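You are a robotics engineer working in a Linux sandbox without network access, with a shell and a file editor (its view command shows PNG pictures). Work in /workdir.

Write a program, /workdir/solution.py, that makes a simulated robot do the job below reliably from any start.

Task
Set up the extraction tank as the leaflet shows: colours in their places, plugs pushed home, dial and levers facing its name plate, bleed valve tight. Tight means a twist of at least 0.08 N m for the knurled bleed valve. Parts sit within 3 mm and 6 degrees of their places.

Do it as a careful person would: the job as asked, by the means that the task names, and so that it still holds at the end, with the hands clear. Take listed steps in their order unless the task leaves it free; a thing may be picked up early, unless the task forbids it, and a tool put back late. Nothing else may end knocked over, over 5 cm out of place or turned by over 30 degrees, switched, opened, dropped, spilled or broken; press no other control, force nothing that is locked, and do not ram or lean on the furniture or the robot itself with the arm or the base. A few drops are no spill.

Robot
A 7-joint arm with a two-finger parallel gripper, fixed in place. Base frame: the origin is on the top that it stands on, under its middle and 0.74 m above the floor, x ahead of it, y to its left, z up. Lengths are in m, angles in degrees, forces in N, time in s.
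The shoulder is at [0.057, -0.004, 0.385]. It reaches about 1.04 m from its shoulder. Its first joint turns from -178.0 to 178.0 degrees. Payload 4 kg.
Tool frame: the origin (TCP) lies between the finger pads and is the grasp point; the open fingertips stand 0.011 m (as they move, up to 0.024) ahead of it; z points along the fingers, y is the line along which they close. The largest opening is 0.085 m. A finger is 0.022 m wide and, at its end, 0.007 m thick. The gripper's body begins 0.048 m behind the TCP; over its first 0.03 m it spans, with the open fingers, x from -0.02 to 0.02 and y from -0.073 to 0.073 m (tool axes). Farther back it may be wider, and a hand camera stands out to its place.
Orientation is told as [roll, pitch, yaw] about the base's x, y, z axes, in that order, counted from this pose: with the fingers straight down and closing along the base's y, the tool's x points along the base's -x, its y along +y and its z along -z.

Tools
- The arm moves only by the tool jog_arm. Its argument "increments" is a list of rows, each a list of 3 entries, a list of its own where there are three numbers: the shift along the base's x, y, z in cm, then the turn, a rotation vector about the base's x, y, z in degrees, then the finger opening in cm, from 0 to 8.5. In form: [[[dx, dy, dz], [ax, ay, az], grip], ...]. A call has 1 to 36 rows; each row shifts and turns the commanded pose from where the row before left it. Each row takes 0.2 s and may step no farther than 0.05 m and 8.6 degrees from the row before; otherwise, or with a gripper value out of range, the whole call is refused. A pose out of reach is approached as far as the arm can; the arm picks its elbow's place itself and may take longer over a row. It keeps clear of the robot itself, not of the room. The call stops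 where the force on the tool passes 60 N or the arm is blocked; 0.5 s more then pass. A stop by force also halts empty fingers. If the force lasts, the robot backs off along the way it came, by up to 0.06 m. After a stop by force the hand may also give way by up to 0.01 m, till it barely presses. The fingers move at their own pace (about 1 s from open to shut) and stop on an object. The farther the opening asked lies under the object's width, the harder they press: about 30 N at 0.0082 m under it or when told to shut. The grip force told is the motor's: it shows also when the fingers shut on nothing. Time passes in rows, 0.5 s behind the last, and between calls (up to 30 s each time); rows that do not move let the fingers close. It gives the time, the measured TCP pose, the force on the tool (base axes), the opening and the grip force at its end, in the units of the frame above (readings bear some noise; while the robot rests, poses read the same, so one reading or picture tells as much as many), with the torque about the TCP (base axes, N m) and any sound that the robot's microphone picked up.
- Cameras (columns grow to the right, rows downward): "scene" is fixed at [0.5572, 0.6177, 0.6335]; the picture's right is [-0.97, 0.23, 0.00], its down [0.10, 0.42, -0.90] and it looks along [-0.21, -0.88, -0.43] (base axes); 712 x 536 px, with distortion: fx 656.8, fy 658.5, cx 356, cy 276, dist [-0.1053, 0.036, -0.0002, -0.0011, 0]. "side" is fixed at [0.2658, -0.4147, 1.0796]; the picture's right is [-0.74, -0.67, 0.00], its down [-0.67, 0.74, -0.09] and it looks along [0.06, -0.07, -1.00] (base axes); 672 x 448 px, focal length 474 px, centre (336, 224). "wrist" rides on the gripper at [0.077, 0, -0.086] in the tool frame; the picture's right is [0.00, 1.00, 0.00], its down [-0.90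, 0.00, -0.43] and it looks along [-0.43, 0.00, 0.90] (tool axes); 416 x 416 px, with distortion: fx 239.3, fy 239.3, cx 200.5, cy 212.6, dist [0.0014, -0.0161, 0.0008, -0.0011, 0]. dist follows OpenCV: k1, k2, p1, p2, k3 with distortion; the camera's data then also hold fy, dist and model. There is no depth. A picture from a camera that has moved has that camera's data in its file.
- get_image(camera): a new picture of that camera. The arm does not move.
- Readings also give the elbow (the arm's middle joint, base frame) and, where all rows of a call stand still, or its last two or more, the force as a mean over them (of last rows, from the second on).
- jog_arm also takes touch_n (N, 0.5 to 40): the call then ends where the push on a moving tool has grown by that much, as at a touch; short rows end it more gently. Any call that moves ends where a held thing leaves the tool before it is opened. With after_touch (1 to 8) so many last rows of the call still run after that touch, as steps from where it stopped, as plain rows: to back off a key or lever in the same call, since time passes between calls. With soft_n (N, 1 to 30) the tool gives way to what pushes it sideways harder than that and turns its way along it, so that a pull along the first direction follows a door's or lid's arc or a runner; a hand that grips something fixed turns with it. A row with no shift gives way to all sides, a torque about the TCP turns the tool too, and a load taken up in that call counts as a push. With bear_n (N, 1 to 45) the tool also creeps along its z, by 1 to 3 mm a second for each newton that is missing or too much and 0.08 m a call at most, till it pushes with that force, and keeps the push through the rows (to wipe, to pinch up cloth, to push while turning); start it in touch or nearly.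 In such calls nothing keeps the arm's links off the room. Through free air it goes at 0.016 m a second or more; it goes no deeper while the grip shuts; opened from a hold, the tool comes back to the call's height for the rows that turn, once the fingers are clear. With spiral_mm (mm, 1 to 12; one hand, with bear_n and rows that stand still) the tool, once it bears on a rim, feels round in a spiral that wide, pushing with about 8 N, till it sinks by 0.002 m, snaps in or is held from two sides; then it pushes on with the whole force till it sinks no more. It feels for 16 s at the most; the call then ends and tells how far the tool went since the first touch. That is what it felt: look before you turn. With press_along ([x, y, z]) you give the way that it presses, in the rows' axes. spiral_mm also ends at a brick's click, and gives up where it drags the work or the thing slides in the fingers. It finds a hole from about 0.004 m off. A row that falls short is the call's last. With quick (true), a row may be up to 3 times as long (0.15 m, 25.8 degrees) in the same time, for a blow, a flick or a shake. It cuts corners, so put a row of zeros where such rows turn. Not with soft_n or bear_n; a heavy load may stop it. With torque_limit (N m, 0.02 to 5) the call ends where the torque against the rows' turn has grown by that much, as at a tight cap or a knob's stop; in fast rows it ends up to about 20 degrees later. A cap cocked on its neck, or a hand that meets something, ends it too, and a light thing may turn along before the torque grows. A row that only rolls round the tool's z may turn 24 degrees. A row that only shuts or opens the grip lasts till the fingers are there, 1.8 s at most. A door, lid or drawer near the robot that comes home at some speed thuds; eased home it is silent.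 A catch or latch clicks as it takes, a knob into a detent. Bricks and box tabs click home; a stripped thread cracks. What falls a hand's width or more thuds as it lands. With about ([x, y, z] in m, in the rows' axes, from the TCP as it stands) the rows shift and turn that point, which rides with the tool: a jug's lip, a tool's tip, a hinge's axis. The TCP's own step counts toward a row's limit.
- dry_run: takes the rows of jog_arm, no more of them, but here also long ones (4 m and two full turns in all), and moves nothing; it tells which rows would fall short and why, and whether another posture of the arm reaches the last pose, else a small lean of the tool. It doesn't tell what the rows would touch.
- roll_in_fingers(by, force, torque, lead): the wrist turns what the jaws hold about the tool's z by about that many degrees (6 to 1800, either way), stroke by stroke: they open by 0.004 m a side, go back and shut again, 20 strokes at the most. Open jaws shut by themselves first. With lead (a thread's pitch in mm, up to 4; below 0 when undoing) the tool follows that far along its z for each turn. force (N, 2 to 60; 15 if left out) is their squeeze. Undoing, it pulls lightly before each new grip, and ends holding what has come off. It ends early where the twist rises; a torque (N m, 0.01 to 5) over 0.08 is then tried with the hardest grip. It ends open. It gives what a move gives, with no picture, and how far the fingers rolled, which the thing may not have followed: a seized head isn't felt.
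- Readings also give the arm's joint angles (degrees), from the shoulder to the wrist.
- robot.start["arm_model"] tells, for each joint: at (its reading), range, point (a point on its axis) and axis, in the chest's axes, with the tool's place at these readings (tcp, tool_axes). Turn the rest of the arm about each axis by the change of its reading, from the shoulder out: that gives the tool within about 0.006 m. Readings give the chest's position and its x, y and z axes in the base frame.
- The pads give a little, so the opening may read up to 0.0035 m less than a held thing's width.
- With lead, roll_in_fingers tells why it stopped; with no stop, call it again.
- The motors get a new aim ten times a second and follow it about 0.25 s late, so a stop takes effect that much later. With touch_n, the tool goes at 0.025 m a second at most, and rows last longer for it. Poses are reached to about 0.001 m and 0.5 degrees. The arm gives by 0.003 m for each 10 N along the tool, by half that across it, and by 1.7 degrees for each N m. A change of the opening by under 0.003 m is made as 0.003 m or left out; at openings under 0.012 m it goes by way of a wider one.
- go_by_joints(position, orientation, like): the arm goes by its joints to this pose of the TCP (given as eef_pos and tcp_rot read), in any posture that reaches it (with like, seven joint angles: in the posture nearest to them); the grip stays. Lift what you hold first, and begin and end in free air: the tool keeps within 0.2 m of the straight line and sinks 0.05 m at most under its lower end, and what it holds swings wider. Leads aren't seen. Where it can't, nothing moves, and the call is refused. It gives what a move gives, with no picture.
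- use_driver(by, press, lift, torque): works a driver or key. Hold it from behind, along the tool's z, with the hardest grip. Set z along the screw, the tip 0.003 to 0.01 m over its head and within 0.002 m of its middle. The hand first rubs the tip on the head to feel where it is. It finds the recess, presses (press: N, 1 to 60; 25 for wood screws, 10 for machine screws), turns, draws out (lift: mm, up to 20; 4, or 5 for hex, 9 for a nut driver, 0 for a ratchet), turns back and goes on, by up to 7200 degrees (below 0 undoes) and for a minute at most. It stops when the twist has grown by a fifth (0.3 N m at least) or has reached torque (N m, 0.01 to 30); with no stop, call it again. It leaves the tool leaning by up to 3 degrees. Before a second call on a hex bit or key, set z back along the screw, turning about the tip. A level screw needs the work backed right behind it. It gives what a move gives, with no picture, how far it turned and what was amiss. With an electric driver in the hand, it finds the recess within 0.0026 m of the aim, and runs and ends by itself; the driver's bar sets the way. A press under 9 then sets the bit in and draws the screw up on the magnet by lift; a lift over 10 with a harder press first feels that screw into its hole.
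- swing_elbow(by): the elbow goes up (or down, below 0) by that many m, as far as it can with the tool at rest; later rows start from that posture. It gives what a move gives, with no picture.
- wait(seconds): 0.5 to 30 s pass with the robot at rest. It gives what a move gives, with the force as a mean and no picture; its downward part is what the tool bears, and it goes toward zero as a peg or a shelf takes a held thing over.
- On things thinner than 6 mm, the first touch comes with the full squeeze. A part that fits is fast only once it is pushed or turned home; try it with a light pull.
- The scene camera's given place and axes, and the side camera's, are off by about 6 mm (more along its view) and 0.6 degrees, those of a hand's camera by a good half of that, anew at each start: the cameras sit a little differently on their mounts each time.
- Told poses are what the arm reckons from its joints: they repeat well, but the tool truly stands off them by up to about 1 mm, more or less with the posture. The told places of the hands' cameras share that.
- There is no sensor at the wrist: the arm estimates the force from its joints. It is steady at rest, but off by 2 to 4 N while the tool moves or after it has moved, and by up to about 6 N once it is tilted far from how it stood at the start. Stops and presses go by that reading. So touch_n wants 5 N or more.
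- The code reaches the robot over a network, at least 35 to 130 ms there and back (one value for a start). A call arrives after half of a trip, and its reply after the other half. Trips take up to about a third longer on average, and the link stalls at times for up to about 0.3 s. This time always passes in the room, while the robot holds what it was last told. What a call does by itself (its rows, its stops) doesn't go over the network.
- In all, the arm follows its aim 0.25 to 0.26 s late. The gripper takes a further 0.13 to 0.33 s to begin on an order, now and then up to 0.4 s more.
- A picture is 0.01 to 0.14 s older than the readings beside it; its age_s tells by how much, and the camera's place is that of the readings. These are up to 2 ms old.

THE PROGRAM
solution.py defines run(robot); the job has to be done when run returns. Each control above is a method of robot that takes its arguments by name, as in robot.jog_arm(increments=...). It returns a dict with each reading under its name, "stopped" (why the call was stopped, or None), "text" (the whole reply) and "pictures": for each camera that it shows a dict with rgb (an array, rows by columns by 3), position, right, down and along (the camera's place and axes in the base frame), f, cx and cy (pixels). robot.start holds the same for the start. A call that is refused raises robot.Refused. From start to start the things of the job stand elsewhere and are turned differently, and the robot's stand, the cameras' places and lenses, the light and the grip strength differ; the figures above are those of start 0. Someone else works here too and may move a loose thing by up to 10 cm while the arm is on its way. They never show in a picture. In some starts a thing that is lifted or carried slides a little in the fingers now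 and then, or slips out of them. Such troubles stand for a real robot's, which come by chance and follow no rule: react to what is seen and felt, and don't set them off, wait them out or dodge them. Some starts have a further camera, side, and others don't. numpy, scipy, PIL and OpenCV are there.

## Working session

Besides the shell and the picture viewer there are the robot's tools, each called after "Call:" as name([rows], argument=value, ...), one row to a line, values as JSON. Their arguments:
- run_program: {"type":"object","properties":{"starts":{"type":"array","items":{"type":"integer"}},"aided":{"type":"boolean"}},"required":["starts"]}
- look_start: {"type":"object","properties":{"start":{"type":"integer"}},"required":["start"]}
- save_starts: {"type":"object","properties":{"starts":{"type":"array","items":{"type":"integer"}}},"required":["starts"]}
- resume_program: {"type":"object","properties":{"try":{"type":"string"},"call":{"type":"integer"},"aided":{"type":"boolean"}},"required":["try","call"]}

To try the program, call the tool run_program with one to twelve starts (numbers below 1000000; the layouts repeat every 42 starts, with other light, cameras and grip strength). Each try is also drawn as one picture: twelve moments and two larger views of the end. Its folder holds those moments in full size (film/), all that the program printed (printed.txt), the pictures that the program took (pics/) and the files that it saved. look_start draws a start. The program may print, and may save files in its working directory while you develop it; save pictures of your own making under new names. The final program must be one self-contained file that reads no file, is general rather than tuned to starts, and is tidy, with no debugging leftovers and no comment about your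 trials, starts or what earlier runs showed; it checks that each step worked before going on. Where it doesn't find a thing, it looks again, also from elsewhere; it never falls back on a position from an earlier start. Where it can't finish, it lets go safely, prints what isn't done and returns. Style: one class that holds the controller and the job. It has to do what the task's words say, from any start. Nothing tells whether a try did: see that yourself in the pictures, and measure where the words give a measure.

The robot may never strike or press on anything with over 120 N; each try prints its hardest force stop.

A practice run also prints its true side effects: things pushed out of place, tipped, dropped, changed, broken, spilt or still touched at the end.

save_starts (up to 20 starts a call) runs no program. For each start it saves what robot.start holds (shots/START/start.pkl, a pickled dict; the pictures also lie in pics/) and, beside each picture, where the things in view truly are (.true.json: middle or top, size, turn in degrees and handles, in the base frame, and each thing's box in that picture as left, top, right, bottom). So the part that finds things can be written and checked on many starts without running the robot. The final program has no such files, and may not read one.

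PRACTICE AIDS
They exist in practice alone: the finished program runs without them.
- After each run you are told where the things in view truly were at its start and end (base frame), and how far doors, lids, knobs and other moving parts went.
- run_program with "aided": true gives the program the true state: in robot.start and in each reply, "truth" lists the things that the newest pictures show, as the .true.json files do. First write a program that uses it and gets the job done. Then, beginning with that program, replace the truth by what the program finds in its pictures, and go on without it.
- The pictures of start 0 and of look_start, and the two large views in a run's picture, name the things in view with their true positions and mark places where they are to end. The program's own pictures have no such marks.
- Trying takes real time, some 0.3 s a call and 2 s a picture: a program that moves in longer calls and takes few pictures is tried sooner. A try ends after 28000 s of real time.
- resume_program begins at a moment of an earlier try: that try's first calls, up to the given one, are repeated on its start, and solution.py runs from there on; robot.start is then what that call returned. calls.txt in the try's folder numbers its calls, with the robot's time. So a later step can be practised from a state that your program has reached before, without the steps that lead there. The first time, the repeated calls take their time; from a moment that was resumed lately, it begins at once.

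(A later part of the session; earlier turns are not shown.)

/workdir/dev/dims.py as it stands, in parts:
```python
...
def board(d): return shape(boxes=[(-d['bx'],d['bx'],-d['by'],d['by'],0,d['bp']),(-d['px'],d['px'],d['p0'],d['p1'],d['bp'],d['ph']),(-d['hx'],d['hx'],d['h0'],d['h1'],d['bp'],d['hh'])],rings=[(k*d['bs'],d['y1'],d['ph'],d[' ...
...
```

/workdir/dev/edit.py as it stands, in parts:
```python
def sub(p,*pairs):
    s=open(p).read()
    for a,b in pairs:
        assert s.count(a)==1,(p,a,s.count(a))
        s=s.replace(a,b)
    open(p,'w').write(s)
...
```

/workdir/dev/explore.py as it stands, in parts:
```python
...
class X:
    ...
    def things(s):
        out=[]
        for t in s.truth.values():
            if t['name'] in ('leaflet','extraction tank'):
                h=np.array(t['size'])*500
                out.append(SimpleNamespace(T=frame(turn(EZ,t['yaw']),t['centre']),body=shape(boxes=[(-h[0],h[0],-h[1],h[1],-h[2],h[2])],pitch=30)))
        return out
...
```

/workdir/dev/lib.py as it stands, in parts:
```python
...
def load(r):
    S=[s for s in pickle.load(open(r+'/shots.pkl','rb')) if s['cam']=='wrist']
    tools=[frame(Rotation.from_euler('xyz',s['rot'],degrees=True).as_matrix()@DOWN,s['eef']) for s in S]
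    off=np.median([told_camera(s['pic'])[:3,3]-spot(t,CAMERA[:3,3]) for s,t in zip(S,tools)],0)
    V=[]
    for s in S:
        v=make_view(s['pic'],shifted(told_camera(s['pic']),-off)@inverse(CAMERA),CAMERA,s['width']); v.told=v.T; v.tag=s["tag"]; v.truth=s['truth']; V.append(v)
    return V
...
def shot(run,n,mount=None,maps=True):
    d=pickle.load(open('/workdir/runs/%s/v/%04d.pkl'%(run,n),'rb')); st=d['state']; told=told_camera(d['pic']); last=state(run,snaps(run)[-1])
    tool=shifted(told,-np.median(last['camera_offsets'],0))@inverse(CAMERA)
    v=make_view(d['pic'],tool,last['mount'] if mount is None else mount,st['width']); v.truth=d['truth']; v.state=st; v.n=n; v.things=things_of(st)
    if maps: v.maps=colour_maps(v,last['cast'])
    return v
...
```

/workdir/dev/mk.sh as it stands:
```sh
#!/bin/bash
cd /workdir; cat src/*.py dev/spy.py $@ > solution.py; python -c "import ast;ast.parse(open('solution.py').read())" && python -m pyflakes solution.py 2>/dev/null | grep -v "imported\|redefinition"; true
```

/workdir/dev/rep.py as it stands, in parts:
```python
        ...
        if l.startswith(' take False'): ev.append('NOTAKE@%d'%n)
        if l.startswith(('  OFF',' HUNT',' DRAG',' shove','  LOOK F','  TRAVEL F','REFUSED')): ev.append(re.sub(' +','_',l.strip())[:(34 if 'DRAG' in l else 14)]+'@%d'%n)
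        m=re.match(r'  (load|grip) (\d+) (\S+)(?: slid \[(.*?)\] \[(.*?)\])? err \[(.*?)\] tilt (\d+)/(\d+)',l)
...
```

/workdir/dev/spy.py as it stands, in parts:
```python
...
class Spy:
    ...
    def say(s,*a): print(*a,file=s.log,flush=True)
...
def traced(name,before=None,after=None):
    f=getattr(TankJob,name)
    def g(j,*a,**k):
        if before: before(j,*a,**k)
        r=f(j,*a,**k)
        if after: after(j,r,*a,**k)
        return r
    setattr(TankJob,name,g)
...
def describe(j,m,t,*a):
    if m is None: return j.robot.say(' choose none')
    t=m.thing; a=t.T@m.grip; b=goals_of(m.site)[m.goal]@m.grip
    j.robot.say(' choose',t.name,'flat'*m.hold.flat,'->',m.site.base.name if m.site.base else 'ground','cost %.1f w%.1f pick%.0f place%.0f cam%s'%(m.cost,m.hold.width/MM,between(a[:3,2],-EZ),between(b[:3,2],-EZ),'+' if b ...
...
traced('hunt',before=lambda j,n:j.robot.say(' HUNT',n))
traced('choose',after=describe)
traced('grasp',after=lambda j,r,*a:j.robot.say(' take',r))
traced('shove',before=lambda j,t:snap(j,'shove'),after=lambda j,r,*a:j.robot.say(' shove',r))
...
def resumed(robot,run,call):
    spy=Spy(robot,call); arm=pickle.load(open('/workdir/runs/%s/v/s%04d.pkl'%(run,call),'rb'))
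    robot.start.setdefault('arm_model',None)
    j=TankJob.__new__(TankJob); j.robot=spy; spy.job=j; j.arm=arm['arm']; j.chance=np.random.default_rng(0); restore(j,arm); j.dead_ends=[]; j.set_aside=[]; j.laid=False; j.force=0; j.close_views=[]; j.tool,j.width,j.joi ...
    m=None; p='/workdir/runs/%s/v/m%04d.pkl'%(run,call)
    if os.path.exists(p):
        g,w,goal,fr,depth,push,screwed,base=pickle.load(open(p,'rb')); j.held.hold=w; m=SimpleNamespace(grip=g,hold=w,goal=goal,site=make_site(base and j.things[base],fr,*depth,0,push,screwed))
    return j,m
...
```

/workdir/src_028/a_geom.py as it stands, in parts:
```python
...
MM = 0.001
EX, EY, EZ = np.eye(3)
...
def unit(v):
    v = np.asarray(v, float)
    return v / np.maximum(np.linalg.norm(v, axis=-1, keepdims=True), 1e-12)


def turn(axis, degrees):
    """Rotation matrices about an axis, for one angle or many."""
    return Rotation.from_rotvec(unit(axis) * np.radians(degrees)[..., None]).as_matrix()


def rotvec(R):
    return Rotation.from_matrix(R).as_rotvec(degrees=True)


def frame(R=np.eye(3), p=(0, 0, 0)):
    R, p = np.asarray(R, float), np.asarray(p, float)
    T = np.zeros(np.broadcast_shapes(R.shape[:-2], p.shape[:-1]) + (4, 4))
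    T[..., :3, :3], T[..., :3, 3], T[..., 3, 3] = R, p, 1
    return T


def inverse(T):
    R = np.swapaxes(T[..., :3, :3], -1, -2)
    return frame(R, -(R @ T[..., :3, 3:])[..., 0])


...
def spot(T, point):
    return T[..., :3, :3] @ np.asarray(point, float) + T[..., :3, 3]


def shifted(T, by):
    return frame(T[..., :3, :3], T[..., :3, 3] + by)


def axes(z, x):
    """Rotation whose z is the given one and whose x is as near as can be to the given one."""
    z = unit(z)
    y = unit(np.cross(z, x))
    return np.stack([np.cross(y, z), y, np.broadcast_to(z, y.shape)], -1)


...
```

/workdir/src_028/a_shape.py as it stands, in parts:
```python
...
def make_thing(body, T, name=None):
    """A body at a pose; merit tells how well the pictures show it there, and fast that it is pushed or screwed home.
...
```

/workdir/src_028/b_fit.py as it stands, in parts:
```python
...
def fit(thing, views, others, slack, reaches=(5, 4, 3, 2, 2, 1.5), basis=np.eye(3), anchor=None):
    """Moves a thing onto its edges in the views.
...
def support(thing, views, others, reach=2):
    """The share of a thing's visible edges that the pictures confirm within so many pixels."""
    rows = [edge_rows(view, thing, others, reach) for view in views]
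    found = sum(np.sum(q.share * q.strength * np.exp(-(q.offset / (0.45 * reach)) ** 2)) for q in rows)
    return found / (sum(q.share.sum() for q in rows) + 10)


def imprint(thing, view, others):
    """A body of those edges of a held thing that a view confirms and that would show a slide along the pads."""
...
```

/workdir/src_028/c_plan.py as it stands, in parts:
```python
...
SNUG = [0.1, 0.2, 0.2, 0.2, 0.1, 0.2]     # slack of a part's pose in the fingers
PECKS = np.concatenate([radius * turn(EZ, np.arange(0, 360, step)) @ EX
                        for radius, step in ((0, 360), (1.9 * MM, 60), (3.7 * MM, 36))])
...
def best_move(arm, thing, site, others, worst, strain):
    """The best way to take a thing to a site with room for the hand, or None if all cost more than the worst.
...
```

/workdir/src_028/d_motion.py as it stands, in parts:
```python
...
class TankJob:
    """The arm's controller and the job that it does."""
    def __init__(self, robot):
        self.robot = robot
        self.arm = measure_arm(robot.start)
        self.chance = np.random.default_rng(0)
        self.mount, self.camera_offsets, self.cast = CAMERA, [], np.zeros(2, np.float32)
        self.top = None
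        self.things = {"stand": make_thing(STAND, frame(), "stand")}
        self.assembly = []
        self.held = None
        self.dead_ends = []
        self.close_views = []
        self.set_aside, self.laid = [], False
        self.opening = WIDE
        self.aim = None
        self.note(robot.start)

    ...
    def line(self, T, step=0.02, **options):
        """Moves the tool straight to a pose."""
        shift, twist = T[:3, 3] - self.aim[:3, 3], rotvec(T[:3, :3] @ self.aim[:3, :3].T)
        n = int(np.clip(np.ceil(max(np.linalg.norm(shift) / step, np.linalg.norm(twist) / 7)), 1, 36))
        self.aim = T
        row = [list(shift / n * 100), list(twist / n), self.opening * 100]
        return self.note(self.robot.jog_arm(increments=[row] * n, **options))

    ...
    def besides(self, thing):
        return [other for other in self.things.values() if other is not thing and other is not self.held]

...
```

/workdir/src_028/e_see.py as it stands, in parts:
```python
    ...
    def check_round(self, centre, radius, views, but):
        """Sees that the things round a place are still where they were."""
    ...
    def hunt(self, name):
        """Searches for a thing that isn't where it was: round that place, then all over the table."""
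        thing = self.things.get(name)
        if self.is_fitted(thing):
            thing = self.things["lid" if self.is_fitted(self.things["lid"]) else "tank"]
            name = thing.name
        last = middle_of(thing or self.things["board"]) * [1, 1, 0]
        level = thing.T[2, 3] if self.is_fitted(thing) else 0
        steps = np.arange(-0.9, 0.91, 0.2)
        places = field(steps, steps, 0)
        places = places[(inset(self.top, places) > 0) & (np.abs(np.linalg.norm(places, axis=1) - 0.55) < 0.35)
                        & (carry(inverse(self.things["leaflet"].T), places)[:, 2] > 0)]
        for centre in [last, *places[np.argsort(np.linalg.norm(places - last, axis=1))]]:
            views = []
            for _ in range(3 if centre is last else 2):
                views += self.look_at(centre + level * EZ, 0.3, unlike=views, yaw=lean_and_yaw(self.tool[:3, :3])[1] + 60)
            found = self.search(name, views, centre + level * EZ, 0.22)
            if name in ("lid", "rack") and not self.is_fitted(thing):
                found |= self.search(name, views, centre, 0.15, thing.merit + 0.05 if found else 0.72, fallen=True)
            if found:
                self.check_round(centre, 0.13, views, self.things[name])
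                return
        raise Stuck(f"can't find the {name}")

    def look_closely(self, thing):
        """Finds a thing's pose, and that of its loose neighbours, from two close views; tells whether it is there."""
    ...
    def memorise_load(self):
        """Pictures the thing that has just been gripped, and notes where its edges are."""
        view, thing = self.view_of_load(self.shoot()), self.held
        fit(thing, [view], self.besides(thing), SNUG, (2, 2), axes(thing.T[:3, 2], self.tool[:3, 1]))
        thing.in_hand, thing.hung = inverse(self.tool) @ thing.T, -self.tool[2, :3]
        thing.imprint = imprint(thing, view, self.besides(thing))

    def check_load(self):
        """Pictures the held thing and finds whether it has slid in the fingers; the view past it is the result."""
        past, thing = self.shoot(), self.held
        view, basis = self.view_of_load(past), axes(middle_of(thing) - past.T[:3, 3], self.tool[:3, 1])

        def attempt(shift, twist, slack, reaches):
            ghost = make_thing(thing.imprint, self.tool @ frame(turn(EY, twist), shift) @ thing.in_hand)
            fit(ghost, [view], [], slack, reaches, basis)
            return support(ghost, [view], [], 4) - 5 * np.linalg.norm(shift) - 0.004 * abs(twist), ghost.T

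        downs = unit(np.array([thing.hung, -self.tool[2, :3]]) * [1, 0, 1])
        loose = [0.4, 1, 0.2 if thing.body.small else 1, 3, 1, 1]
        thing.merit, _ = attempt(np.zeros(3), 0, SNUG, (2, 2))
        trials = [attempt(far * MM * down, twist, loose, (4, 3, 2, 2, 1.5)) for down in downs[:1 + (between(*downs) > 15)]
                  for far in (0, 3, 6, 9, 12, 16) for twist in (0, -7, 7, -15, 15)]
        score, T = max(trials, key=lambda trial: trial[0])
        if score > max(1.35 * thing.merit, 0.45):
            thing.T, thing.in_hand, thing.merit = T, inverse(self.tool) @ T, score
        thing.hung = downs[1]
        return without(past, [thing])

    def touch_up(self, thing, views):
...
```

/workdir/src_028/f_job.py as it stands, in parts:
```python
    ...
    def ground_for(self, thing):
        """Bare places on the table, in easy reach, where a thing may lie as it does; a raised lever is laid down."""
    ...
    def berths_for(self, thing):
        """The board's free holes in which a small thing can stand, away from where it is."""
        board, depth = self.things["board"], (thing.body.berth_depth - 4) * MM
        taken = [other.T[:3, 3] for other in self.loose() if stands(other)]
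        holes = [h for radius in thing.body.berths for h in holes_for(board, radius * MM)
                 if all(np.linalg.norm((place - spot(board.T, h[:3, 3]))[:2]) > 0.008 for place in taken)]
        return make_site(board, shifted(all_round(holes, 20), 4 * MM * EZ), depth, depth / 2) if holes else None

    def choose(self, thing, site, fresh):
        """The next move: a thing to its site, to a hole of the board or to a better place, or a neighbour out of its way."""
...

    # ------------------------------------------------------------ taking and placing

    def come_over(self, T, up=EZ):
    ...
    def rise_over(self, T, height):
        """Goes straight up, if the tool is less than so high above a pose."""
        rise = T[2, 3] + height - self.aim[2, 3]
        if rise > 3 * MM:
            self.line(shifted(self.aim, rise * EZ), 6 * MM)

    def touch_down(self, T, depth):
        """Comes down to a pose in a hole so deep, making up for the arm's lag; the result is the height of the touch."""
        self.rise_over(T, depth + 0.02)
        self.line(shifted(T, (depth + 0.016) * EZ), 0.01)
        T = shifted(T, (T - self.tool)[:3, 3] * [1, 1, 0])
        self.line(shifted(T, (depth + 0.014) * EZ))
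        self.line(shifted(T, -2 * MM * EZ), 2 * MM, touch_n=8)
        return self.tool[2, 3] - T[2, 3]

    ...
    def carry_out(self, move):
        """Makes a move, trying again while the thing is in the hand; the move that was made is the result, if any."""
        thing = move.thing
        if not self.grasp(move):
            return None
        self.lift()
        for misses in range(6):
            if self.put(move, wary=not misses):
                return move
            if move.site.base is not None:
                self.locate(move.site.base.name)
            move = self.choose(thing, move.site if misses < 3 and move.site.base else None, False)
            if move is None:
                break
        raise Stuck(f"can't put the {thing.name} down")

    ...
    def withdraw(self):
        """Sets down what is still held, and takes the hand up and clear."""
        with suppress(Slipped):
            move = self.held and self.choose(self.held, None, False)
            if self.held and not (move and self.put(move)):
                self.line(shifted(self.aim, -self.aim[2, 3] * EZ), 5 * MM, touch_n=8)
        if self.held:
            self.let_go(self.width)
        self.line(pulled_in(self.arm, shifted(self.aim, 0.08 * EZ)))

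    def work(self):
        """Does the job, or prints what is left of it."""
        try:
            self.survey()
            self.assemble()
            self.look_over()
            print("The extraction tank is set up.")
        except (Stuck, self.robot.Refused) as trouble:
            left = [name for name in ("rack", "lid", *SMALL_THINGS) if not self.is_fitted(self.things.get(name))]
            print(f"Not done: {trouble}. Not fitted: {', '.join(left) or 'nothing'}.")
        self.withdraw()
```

```bash
cd /workdir; cat src/b_search.py | sed -n 95,245p
```

```text
    """Indices of the best places that keep apart from each other."""
    chosen, open_ = [], np.ones(len(scores), bool)
    while open_.any() and len(chosen) < most:
        chosen.append(np.where(open_, scores, -np.inf).argmax())
        open_ &= np.linalg.norm(places - places[chosen[-1]], axis=1) > apart
    return np.array(chosen, int)


def ground_level(places, others):
    """How much higher than on the board a small thing would lie at places."""
    level = np.zeros(len(places))
    for other in others:
        local = carry(inverse(other.T), places)[:, :2]
        for box in other.body.boxes if not other.body.small else ():
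            inside = np.all((local > box[:2, 0]) & (local < box[:2, 1]), 1) & (box[2, 1] < 0.12)
            level = np.maximum(level, inside * (other.T[2, 3] + box[2, 1] - 0.024))
    return level


def sightings(body, views, others, centre, radius, top):
    """Points round a centre at which the views agree on the body's telling colour."""
    name, _, spacing = body.mark
    steps = np.arange(-radius, radius, 0.6 * spacing * MM)
    places = np.stack(np.meshgrid(centre[0] + steps, centre[1] + steps, centre[2] + np.array(body.heights) * MM), -1).reshape(-1, 3)
    places = places[(np.linalg.norm(places[:, :2] - centre[:2], axis=1) < radius) & (inset(top, places) > -0.7 * body.size)]
    places = (places + body.small * ground_level(places, others)[:, None] * EZ).astype(np.float32)
    votes, seen = 0, 0.4
    for view in views:
        blur = 0.4 * spacing * MM * view.lens.f[0] / np.linalg.norm(view.T[:3, 3] - centre)
        pixels = pinhole(view, carry(inverse(view.T).astype(np.float32), places))
        votes += sample(cv2.GaussianBlur(view.maps[name] * view.free, (0, 0), blur), pixels)
        seen += sample(view.free, pixels)
    votes = votes / seen
    places, votes = places[votes > 0.04].astype(float), votes[votes > 0.04]
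    for other in others:
        votes *= distance_to(other.body, carry(inverse(other.T), places)) > 0
    strong = votes > 0.25 * votes.max(initial=0)
    return places[strong][spread_out(places[strong], votes[strong], spacing * MM, 14000 // len(body.rests))]


def landmarks(body, poses):
    """Points by which two poses of a body are told apart, as one row for each pose."""
    offsets = np.array([-EZ, EZ] if body.round else [-EZ, EZ, EY]) * body.size * 0.7
    return carry(poses, body.middle + offsets).reshape(len(poses), -1)


def climb(body, poses, views, shift, twist, chance, steps=8):
    """Improves the likeness of each pose by ever smaller random changes."""
    for scale in np.geomspace(1, 0.15, steps):
        jitter = chance.normal(size=(len(poses), 20, 6)) * scale * np.r_[shift, twist]
        jitter[:, 0] = 0
        R = from_rotvec(jitter[..., 3:].reshape(-1, 3)).reshape(len(poses), -1, 3, 3) @ poses[:, None, :3, :3]
        pivot = spot(poses, np.array(body.mark[1]) * MM)[:, None] + jitter[..., :3] * MM
        trials = frame(R, pivot - R @ (np.array(body.mark[1]) * MM))
        scores = likeness(body, trials.reshape(-1, 4, 4), views).reshape(len(poses), -1)
        poses = trials[np.arange(len(poses)), scores.argmax(1)]
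    return poses, scores.max(1)


def merit(thing, views, others):
    """How well edges and colours agree with a thing, less what it floats or sinks into others."""
    score = support(thing, views, others) + 0.6 * likeness(thing.body, thing.T[None], views)[0]
    if thing.in_hand is not None or not thing.body.small:
        return score
    points = carry(thing.T, thing.body.points[::3])
    rest = min([points[:, 2].min()] + [distance_to(o.body, carry(inverse(o.T), points), True).min() for o in others])
    return score - 0.04 * np.clip(abs(rest) / MM - 2, 0, 8)


def hop(thing, views, others, slack, chance, tries):
    """Fits a thing again from poses near the best so far, so as not to rest on a wrong edge."""
    best, most = thing.T, merit(thing, views, others)
    for _ in range(tries):
        step = chance.normal(size=6) * slack * np.r_[[0.5 * MM] * 3, [0.3 * np.pi / 180] * 3]
        thing.T = nudged(shifted(best, spot(best, thing.body.middle) - best[:3, 3]), step) @ frame(p=-thing.body.middle)
        fit(thing, views, others, slack, (4, 3, 2, 2))
        score = merit(thing, views, others)
        if score > most:
            best, most = thing.T, score
    thing.T = best
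    return most


def holes_for(thing, radius):
    """Poses in a thing's frame at which a foot of a radius would stand in one of its holes."""
    return [frame(p=[x, y, floor]) for x, y, floor, _, r in thing.body.holes if -0.2 * MM < r - radius < 1.5 * MM]


def overlaps(thing, other):
    """Whether two small parts claim the same room."""
    core = np.concatenate([stations(a, b, 3 * MM) for a, b, _ in thing.body.rods])
    return np.mean(distance_to(other.body, carry(inverse(other.T) @ thing.T, core)) < -2 * MM) > 0.25


def without(view, things):
    """The view with the things blanked out."""
    free = view.free.copy()
    for thing in things:
        pixels = np.clip(project(view, carry(thing.T, thing.body.points)), -999, 999)
        cv2.fillConvexPoly(free, cv2.convexHull(pixels.round().astype(np.int32)), 0)
    return SimpleNamespace(**{**vars(view), "free": cv2.erode(free, np.ones((3, 3), np.uint8))})


def candidates(body, views, others, centre, radius, top, chance, breadth):
    """Things that might be the body somewhere round a centre, each with its merit, the best first."""
    rest = [without(view, [other for other in others if other.body.small]) for view in views]
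    places = sightings(body, rest, others, centre, radius, top)
    mark, slack, apart = np.array(body.mark[1]) * MM, np.array(body.slack), 2.2 * body.mark[2] * MM
    poses = frame(body.rests, places[:, None] - body.rests @ mark).reshape(-1, 4, 4)
    poses = poses[carry(poses, body.points[::10])[..., 2].min(1) > -8 * MM]
    sites = []
    if len(poses):
        scores, marks = likeness(body, poses, rest), spot(poses, mark)
        for k in spread_out(marks, scores, apart, 10):
            near = np.flatnonzero(np.linalg.norm(marks - marks[k], axis=1) <= apart)
            near = near[spread_out(landmarks(body, poses[near]), scores[near], 0.6 * body.size, breadth)]
            sites.append(climb(body, poses[near], rest, 0.6 * slack[:3], 0.7 * slack[3:], chance))
    for hole in [o.T @ h for o in others if body.small and stands(o) for h in holes_for(o, body.foot)]:
        poses = hole @ frame(turn(EZ, np.arange(0, 360, 360 if body.round else 15)))
        scores = likeness(body, poses, rest)
        if np.linalg.norm(hole[:2, 3] - centre[:2]) < radius and scores.max() > 0.1:
            sites.append((poses[scores > 0.85 * scores.max()], scores[scores > 0.85 * scores.max()]))
    found, best = [], max([scores.max() for _, scores in sites], default=0)
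    for poses, scores in sites:
        most = breadth if scores.max() > 0.9 * best else 4 if scores.max() > 0.6 * best else 1
        for T in poses[spread_out(landmarks(body, poses), scores, 0.4 * body.size, most)]:
            found.append(make_thing(body, T))
            fit(found[-1], views, others, slack, (5, 3, 2, 2))
            found[-1].merit = merit(found[-1], views, others)
    found.sort(key=lambda thing: -thing.merit)
    for thing in found[:3]:
        thing.merit = hop(thing, views, others, slack, chance, 6)
    small = [other for other in others if other.body.small and body.small]
    return sorted([t for t in found if not any(overlaps(t, other) for other in small)], key=lambda t: -t.merit)


def plate_side(tank, views):
    """How much more the tank's -y wall than its +y wall shows a dark blue plate."""
    contrast = 0
    for view in views:
        for side in (-1, 1):
            if abs(spot(inverse(tank.T), view.T[:3, 3])[1] - side * 0.05) < 0.08:
                continue
            shades = []
            for xs in (np.arange(-40, 41, 4), np.r_[-70:-50:3, 52:72:3]):
                pixels = project(view, carry(tank.T, field(xs, side * 50.5, [14, 16, 18]) * MM))
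                rgb = sample(view.image, pixels)[sample(view.free, pixels) > 0] + 4
                shades += [np.median(np.log(rgb[:, 2] / rgb[:, 0]) - 0.5 * np.log(rgb[:, 0]))] if len(rgb) > 9 else []
            if len(shades) == 2:
                contrast -= side * (shades[0] - shades[1])
    return contrast
```

```bash
cd /workdir; cat > /tmp/e.py <<'E'
exec(open('/workdir/dev/edit.py').read())
sub('src/e_see.py',
("""        def attempt(shift, twist, slack, reaches):
            ghost = make_thing(thing.imprint, self.tool @ frame(turn(EY, twist), shift) @ thing.in_hand)
            fit(ghost, [view], [], slack, reaches, basis)
            return support(ghost, [view], [], 4) - 5 * np.linalg.norm(shift) - 0.004 * abs(twist), ghost.T

        downs = unit(np.array([thing.hung, -self.tool[2, :3]]) * [1, 0, 1])
        loose""","""        downs = unit(np.array([thing.hung, -self.tool[2, :3]]) * [1, 0, 1])

        def attempt(shift, twist, slack, reaches):
            ghost = make_thing(thing.imprint, self.tool @ frame(turn(EY, twist), shift) @ thing.in_hand)
            fit(ghost, [view], [], slack, reaches, basis)
            change = inverse(self.tool) @ ghost.T @ inverse(thing.in_hand)
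            aside = np.linalg.norm(np.cross(downs, change[:3, 3]), axis=1).min()
            doubt = 10 * np.linalg.norm(change[:3, 3]) + 40 * aside + 0.007 * abs(rotvec(change[:3, :3])[1])
            return support(ghost, [view], [], 4) - doubt, ghost.T

        loose"""),
("""self.tool[:3, 1])

        downs =""","""self.tool[:3, 1])
        downs ="""),
("for far in (0, 3, 6, 9, 12, 16)","for far in (-6, -3, 0, 3, 6, 9, 12, 16)"),
("if score > max(1.35 * thing.merit, 0.45):","if score > max(1.3 * thing.merit, 0.42):"),
("""            if found:
                self.check_round(centre, 0.13, views, self.things[name])
                return
""","""            if found:
                self.check_round(centre, 0.13, views, self.things[name])
                if self.look_closely(self.things[name]):
                    return
"""))
sub('src/f_job.py',
("depth, depth / 2) if holes","depth, depth - 1.5 * MM) if holes"),
("""        self.rise_over(T, depth + 0.02)
        self.line(shifted(T, (depth + 0.016)""","""        self.touches += 1
        self.rise_over(T, depth + 0.02)
        self.line(shifted(T, (depth + 0.016)"""),
("""        \"\"\"Makes a move, trying again while the thing is in the hand; the move that was made is the result, if any.\"\"\"
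        thing = move.thing
""","""        \"\"\"Makes a move, trying again while the thing is in the hand; the move that was made is the result, if any.

        A thing that keeps missing its hole is laid down, to be gripped anew.
        \"\"\"
        thing, self.touches = move.thing, 0
"""),
("""            move = self.choose(thing, move.site if misses < 3 and move.site.base else None, False)
""","""            again = move.site.base and misses < 3 and self.touches < 1.5 * len(PECKS)
            move = again and self.choose(thing, move.site, False) or self.way_down()
"""),
("""    # ------------------------------------------------------------ taking and placing
""","""    def way_down(self):
        \"\"\"The move that lays the held thing on the table, or else stands it in the board.\"\"\"
        thing = self.held
        return best_move(self.arm, thing, self.ground_for(thing), self.besides(thing), 90, self.strain) or self.choose(
            thing, None, False)

    # ------------------------------------------------------------ taking and placing
"""),
("move = self.held and self.choose(self.held, None, False)","move = self.held and self.way_down()"),
("""        self.withdraw()
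""","""        self.withdraw()


def run(robot):
    TankJob(robot).work()
"""))
sub('src/d_motion.py',("self.set_aside, self.laid = [], False","self.set_aside, self.laid, self.touches = [], False, 0"))
sub('dev/spy.py',("traced('choose',after=describe)","traced('choose',after=describe)\ntraced('way_down',after=lambda j,m:(j.robot.say(' WAYDOWN'),describe(j,m,None)))"),("j.laid=False;","j.laid=False; j.touches=0;"))
sub('dev/rep.py',("'  OFF',' HUNT',","'  OFF',' WAYD',' HUNT',"))
E
python /tmp/e.py; dev/mk.sh; cat > dev/t36.py <<'E'
exec(open('/workdir/dev/lib2.py').read())
np.set_printoptions(precision=1)
out=sorted(pickle.load(open('/tmp/t32_0.pkl','rb'))+pickle.load(open('/tmp/t32_1.pkl','rb')),key=lambda o:o[:3]); E=[]
for o in out[int(sys.argv[1])::2]:
    if o[6]<1.1*o[5] and np.linalg.norm(o[-1])<2.2 or o[0]=='013_start27' and o[1]!=248: continue
    v=shot(o[0],o[1],maps=False); v.free=np.ones_like(v.free); t=v.things[o[3]]
    t.T=v.tool@t.in_hand; fit(t,[v],[],SNUG,(2,2),axes(t.T[:3,2],v.tool[:3,1])); t.imprint=imprint(t,v,[]); H=t.in_hand=inverse(v.tool)@t.T; t.hung=-v.tool[2,:3]
    w=shot(o[0],o[2],maps=False); j=TankJob.__new__(TankJob); j.held=t; j.tool=w.tool; t.T=w.tool@H; j.shoot=lambda:w
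    j.check_load(); mid=(t.body.corners.min(0)+t.body.corners.max(0))/2; sl=(spot(t.in_hand,mid)-spot(H,mid))/MM; e=np.linalg.norm((sl-o[-1])[[0,2]]); E.append(e)
    if e>2.4 or sl.any() and np.linalg.norm(o[-1][[0,2]])<e: print(o[0],o[2],o[3],'true',o[-1],'est',sl,'tw %.0f'%rotvec(t.in_hand[:3,:3]@H[:3,:3].T)[1],'e %.1f'%e)
print(len(E),np.mean(E))
E
export OMP_NUM_THREADS=1; (python dev/t36.py 0 & python dev/t36.py 1; wait) | sed 's/  */ /g'
```

```text
016_start22 689 blue cartridge true [-1.2 -0.3 -1.5] est [0.7 0. 0.7] tw 0 e 2.9
023_start0 314 stopcock 1 true [-0.1 -0.2 -2.5] est [0. 0. 0.] tw 0 e 2.5
028_start12 284 gauge true [-0.8 -0.9 2.7] est [1.5 0.3 0.4] tw -1 e 3.2
028_start15 77 red tube true [-0.3 0.3 1. ] est [-0.5 0. 2.4] tw -0 e 1.4
028_start15 255 gauge true [0.8 0.6 3.2] est [ 3.8 -0. 0.1] tw 8 e 4.3
38 1.3806184195678795
016_start22 392 stopcock 1 true [ 1.4 -0.2 0.6] est [ 2.9 -0.1 -2.2] tw 7 e 3.2
016_start22 681 blue cartridge true [-0.6 -0.4 -1.4] est [0.2 0.3 0.4] tw -1 e 1.9
016_start22 686 blue cartridge true [-1.2 -0.1 -1.5] est [0.7 0.1 0.6] tw 0 e 2.8
023_start0 312 stopcock 1 true [-0.6 -1.5 -2.5] est [0. 0. 0.] tw 0 e 2.6
028_start2 380 stopcock 1 true [-2.4 0.5 1.2] est [0. 0. 0.] tw 0 e 2.7
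41 1.196335232722264
```

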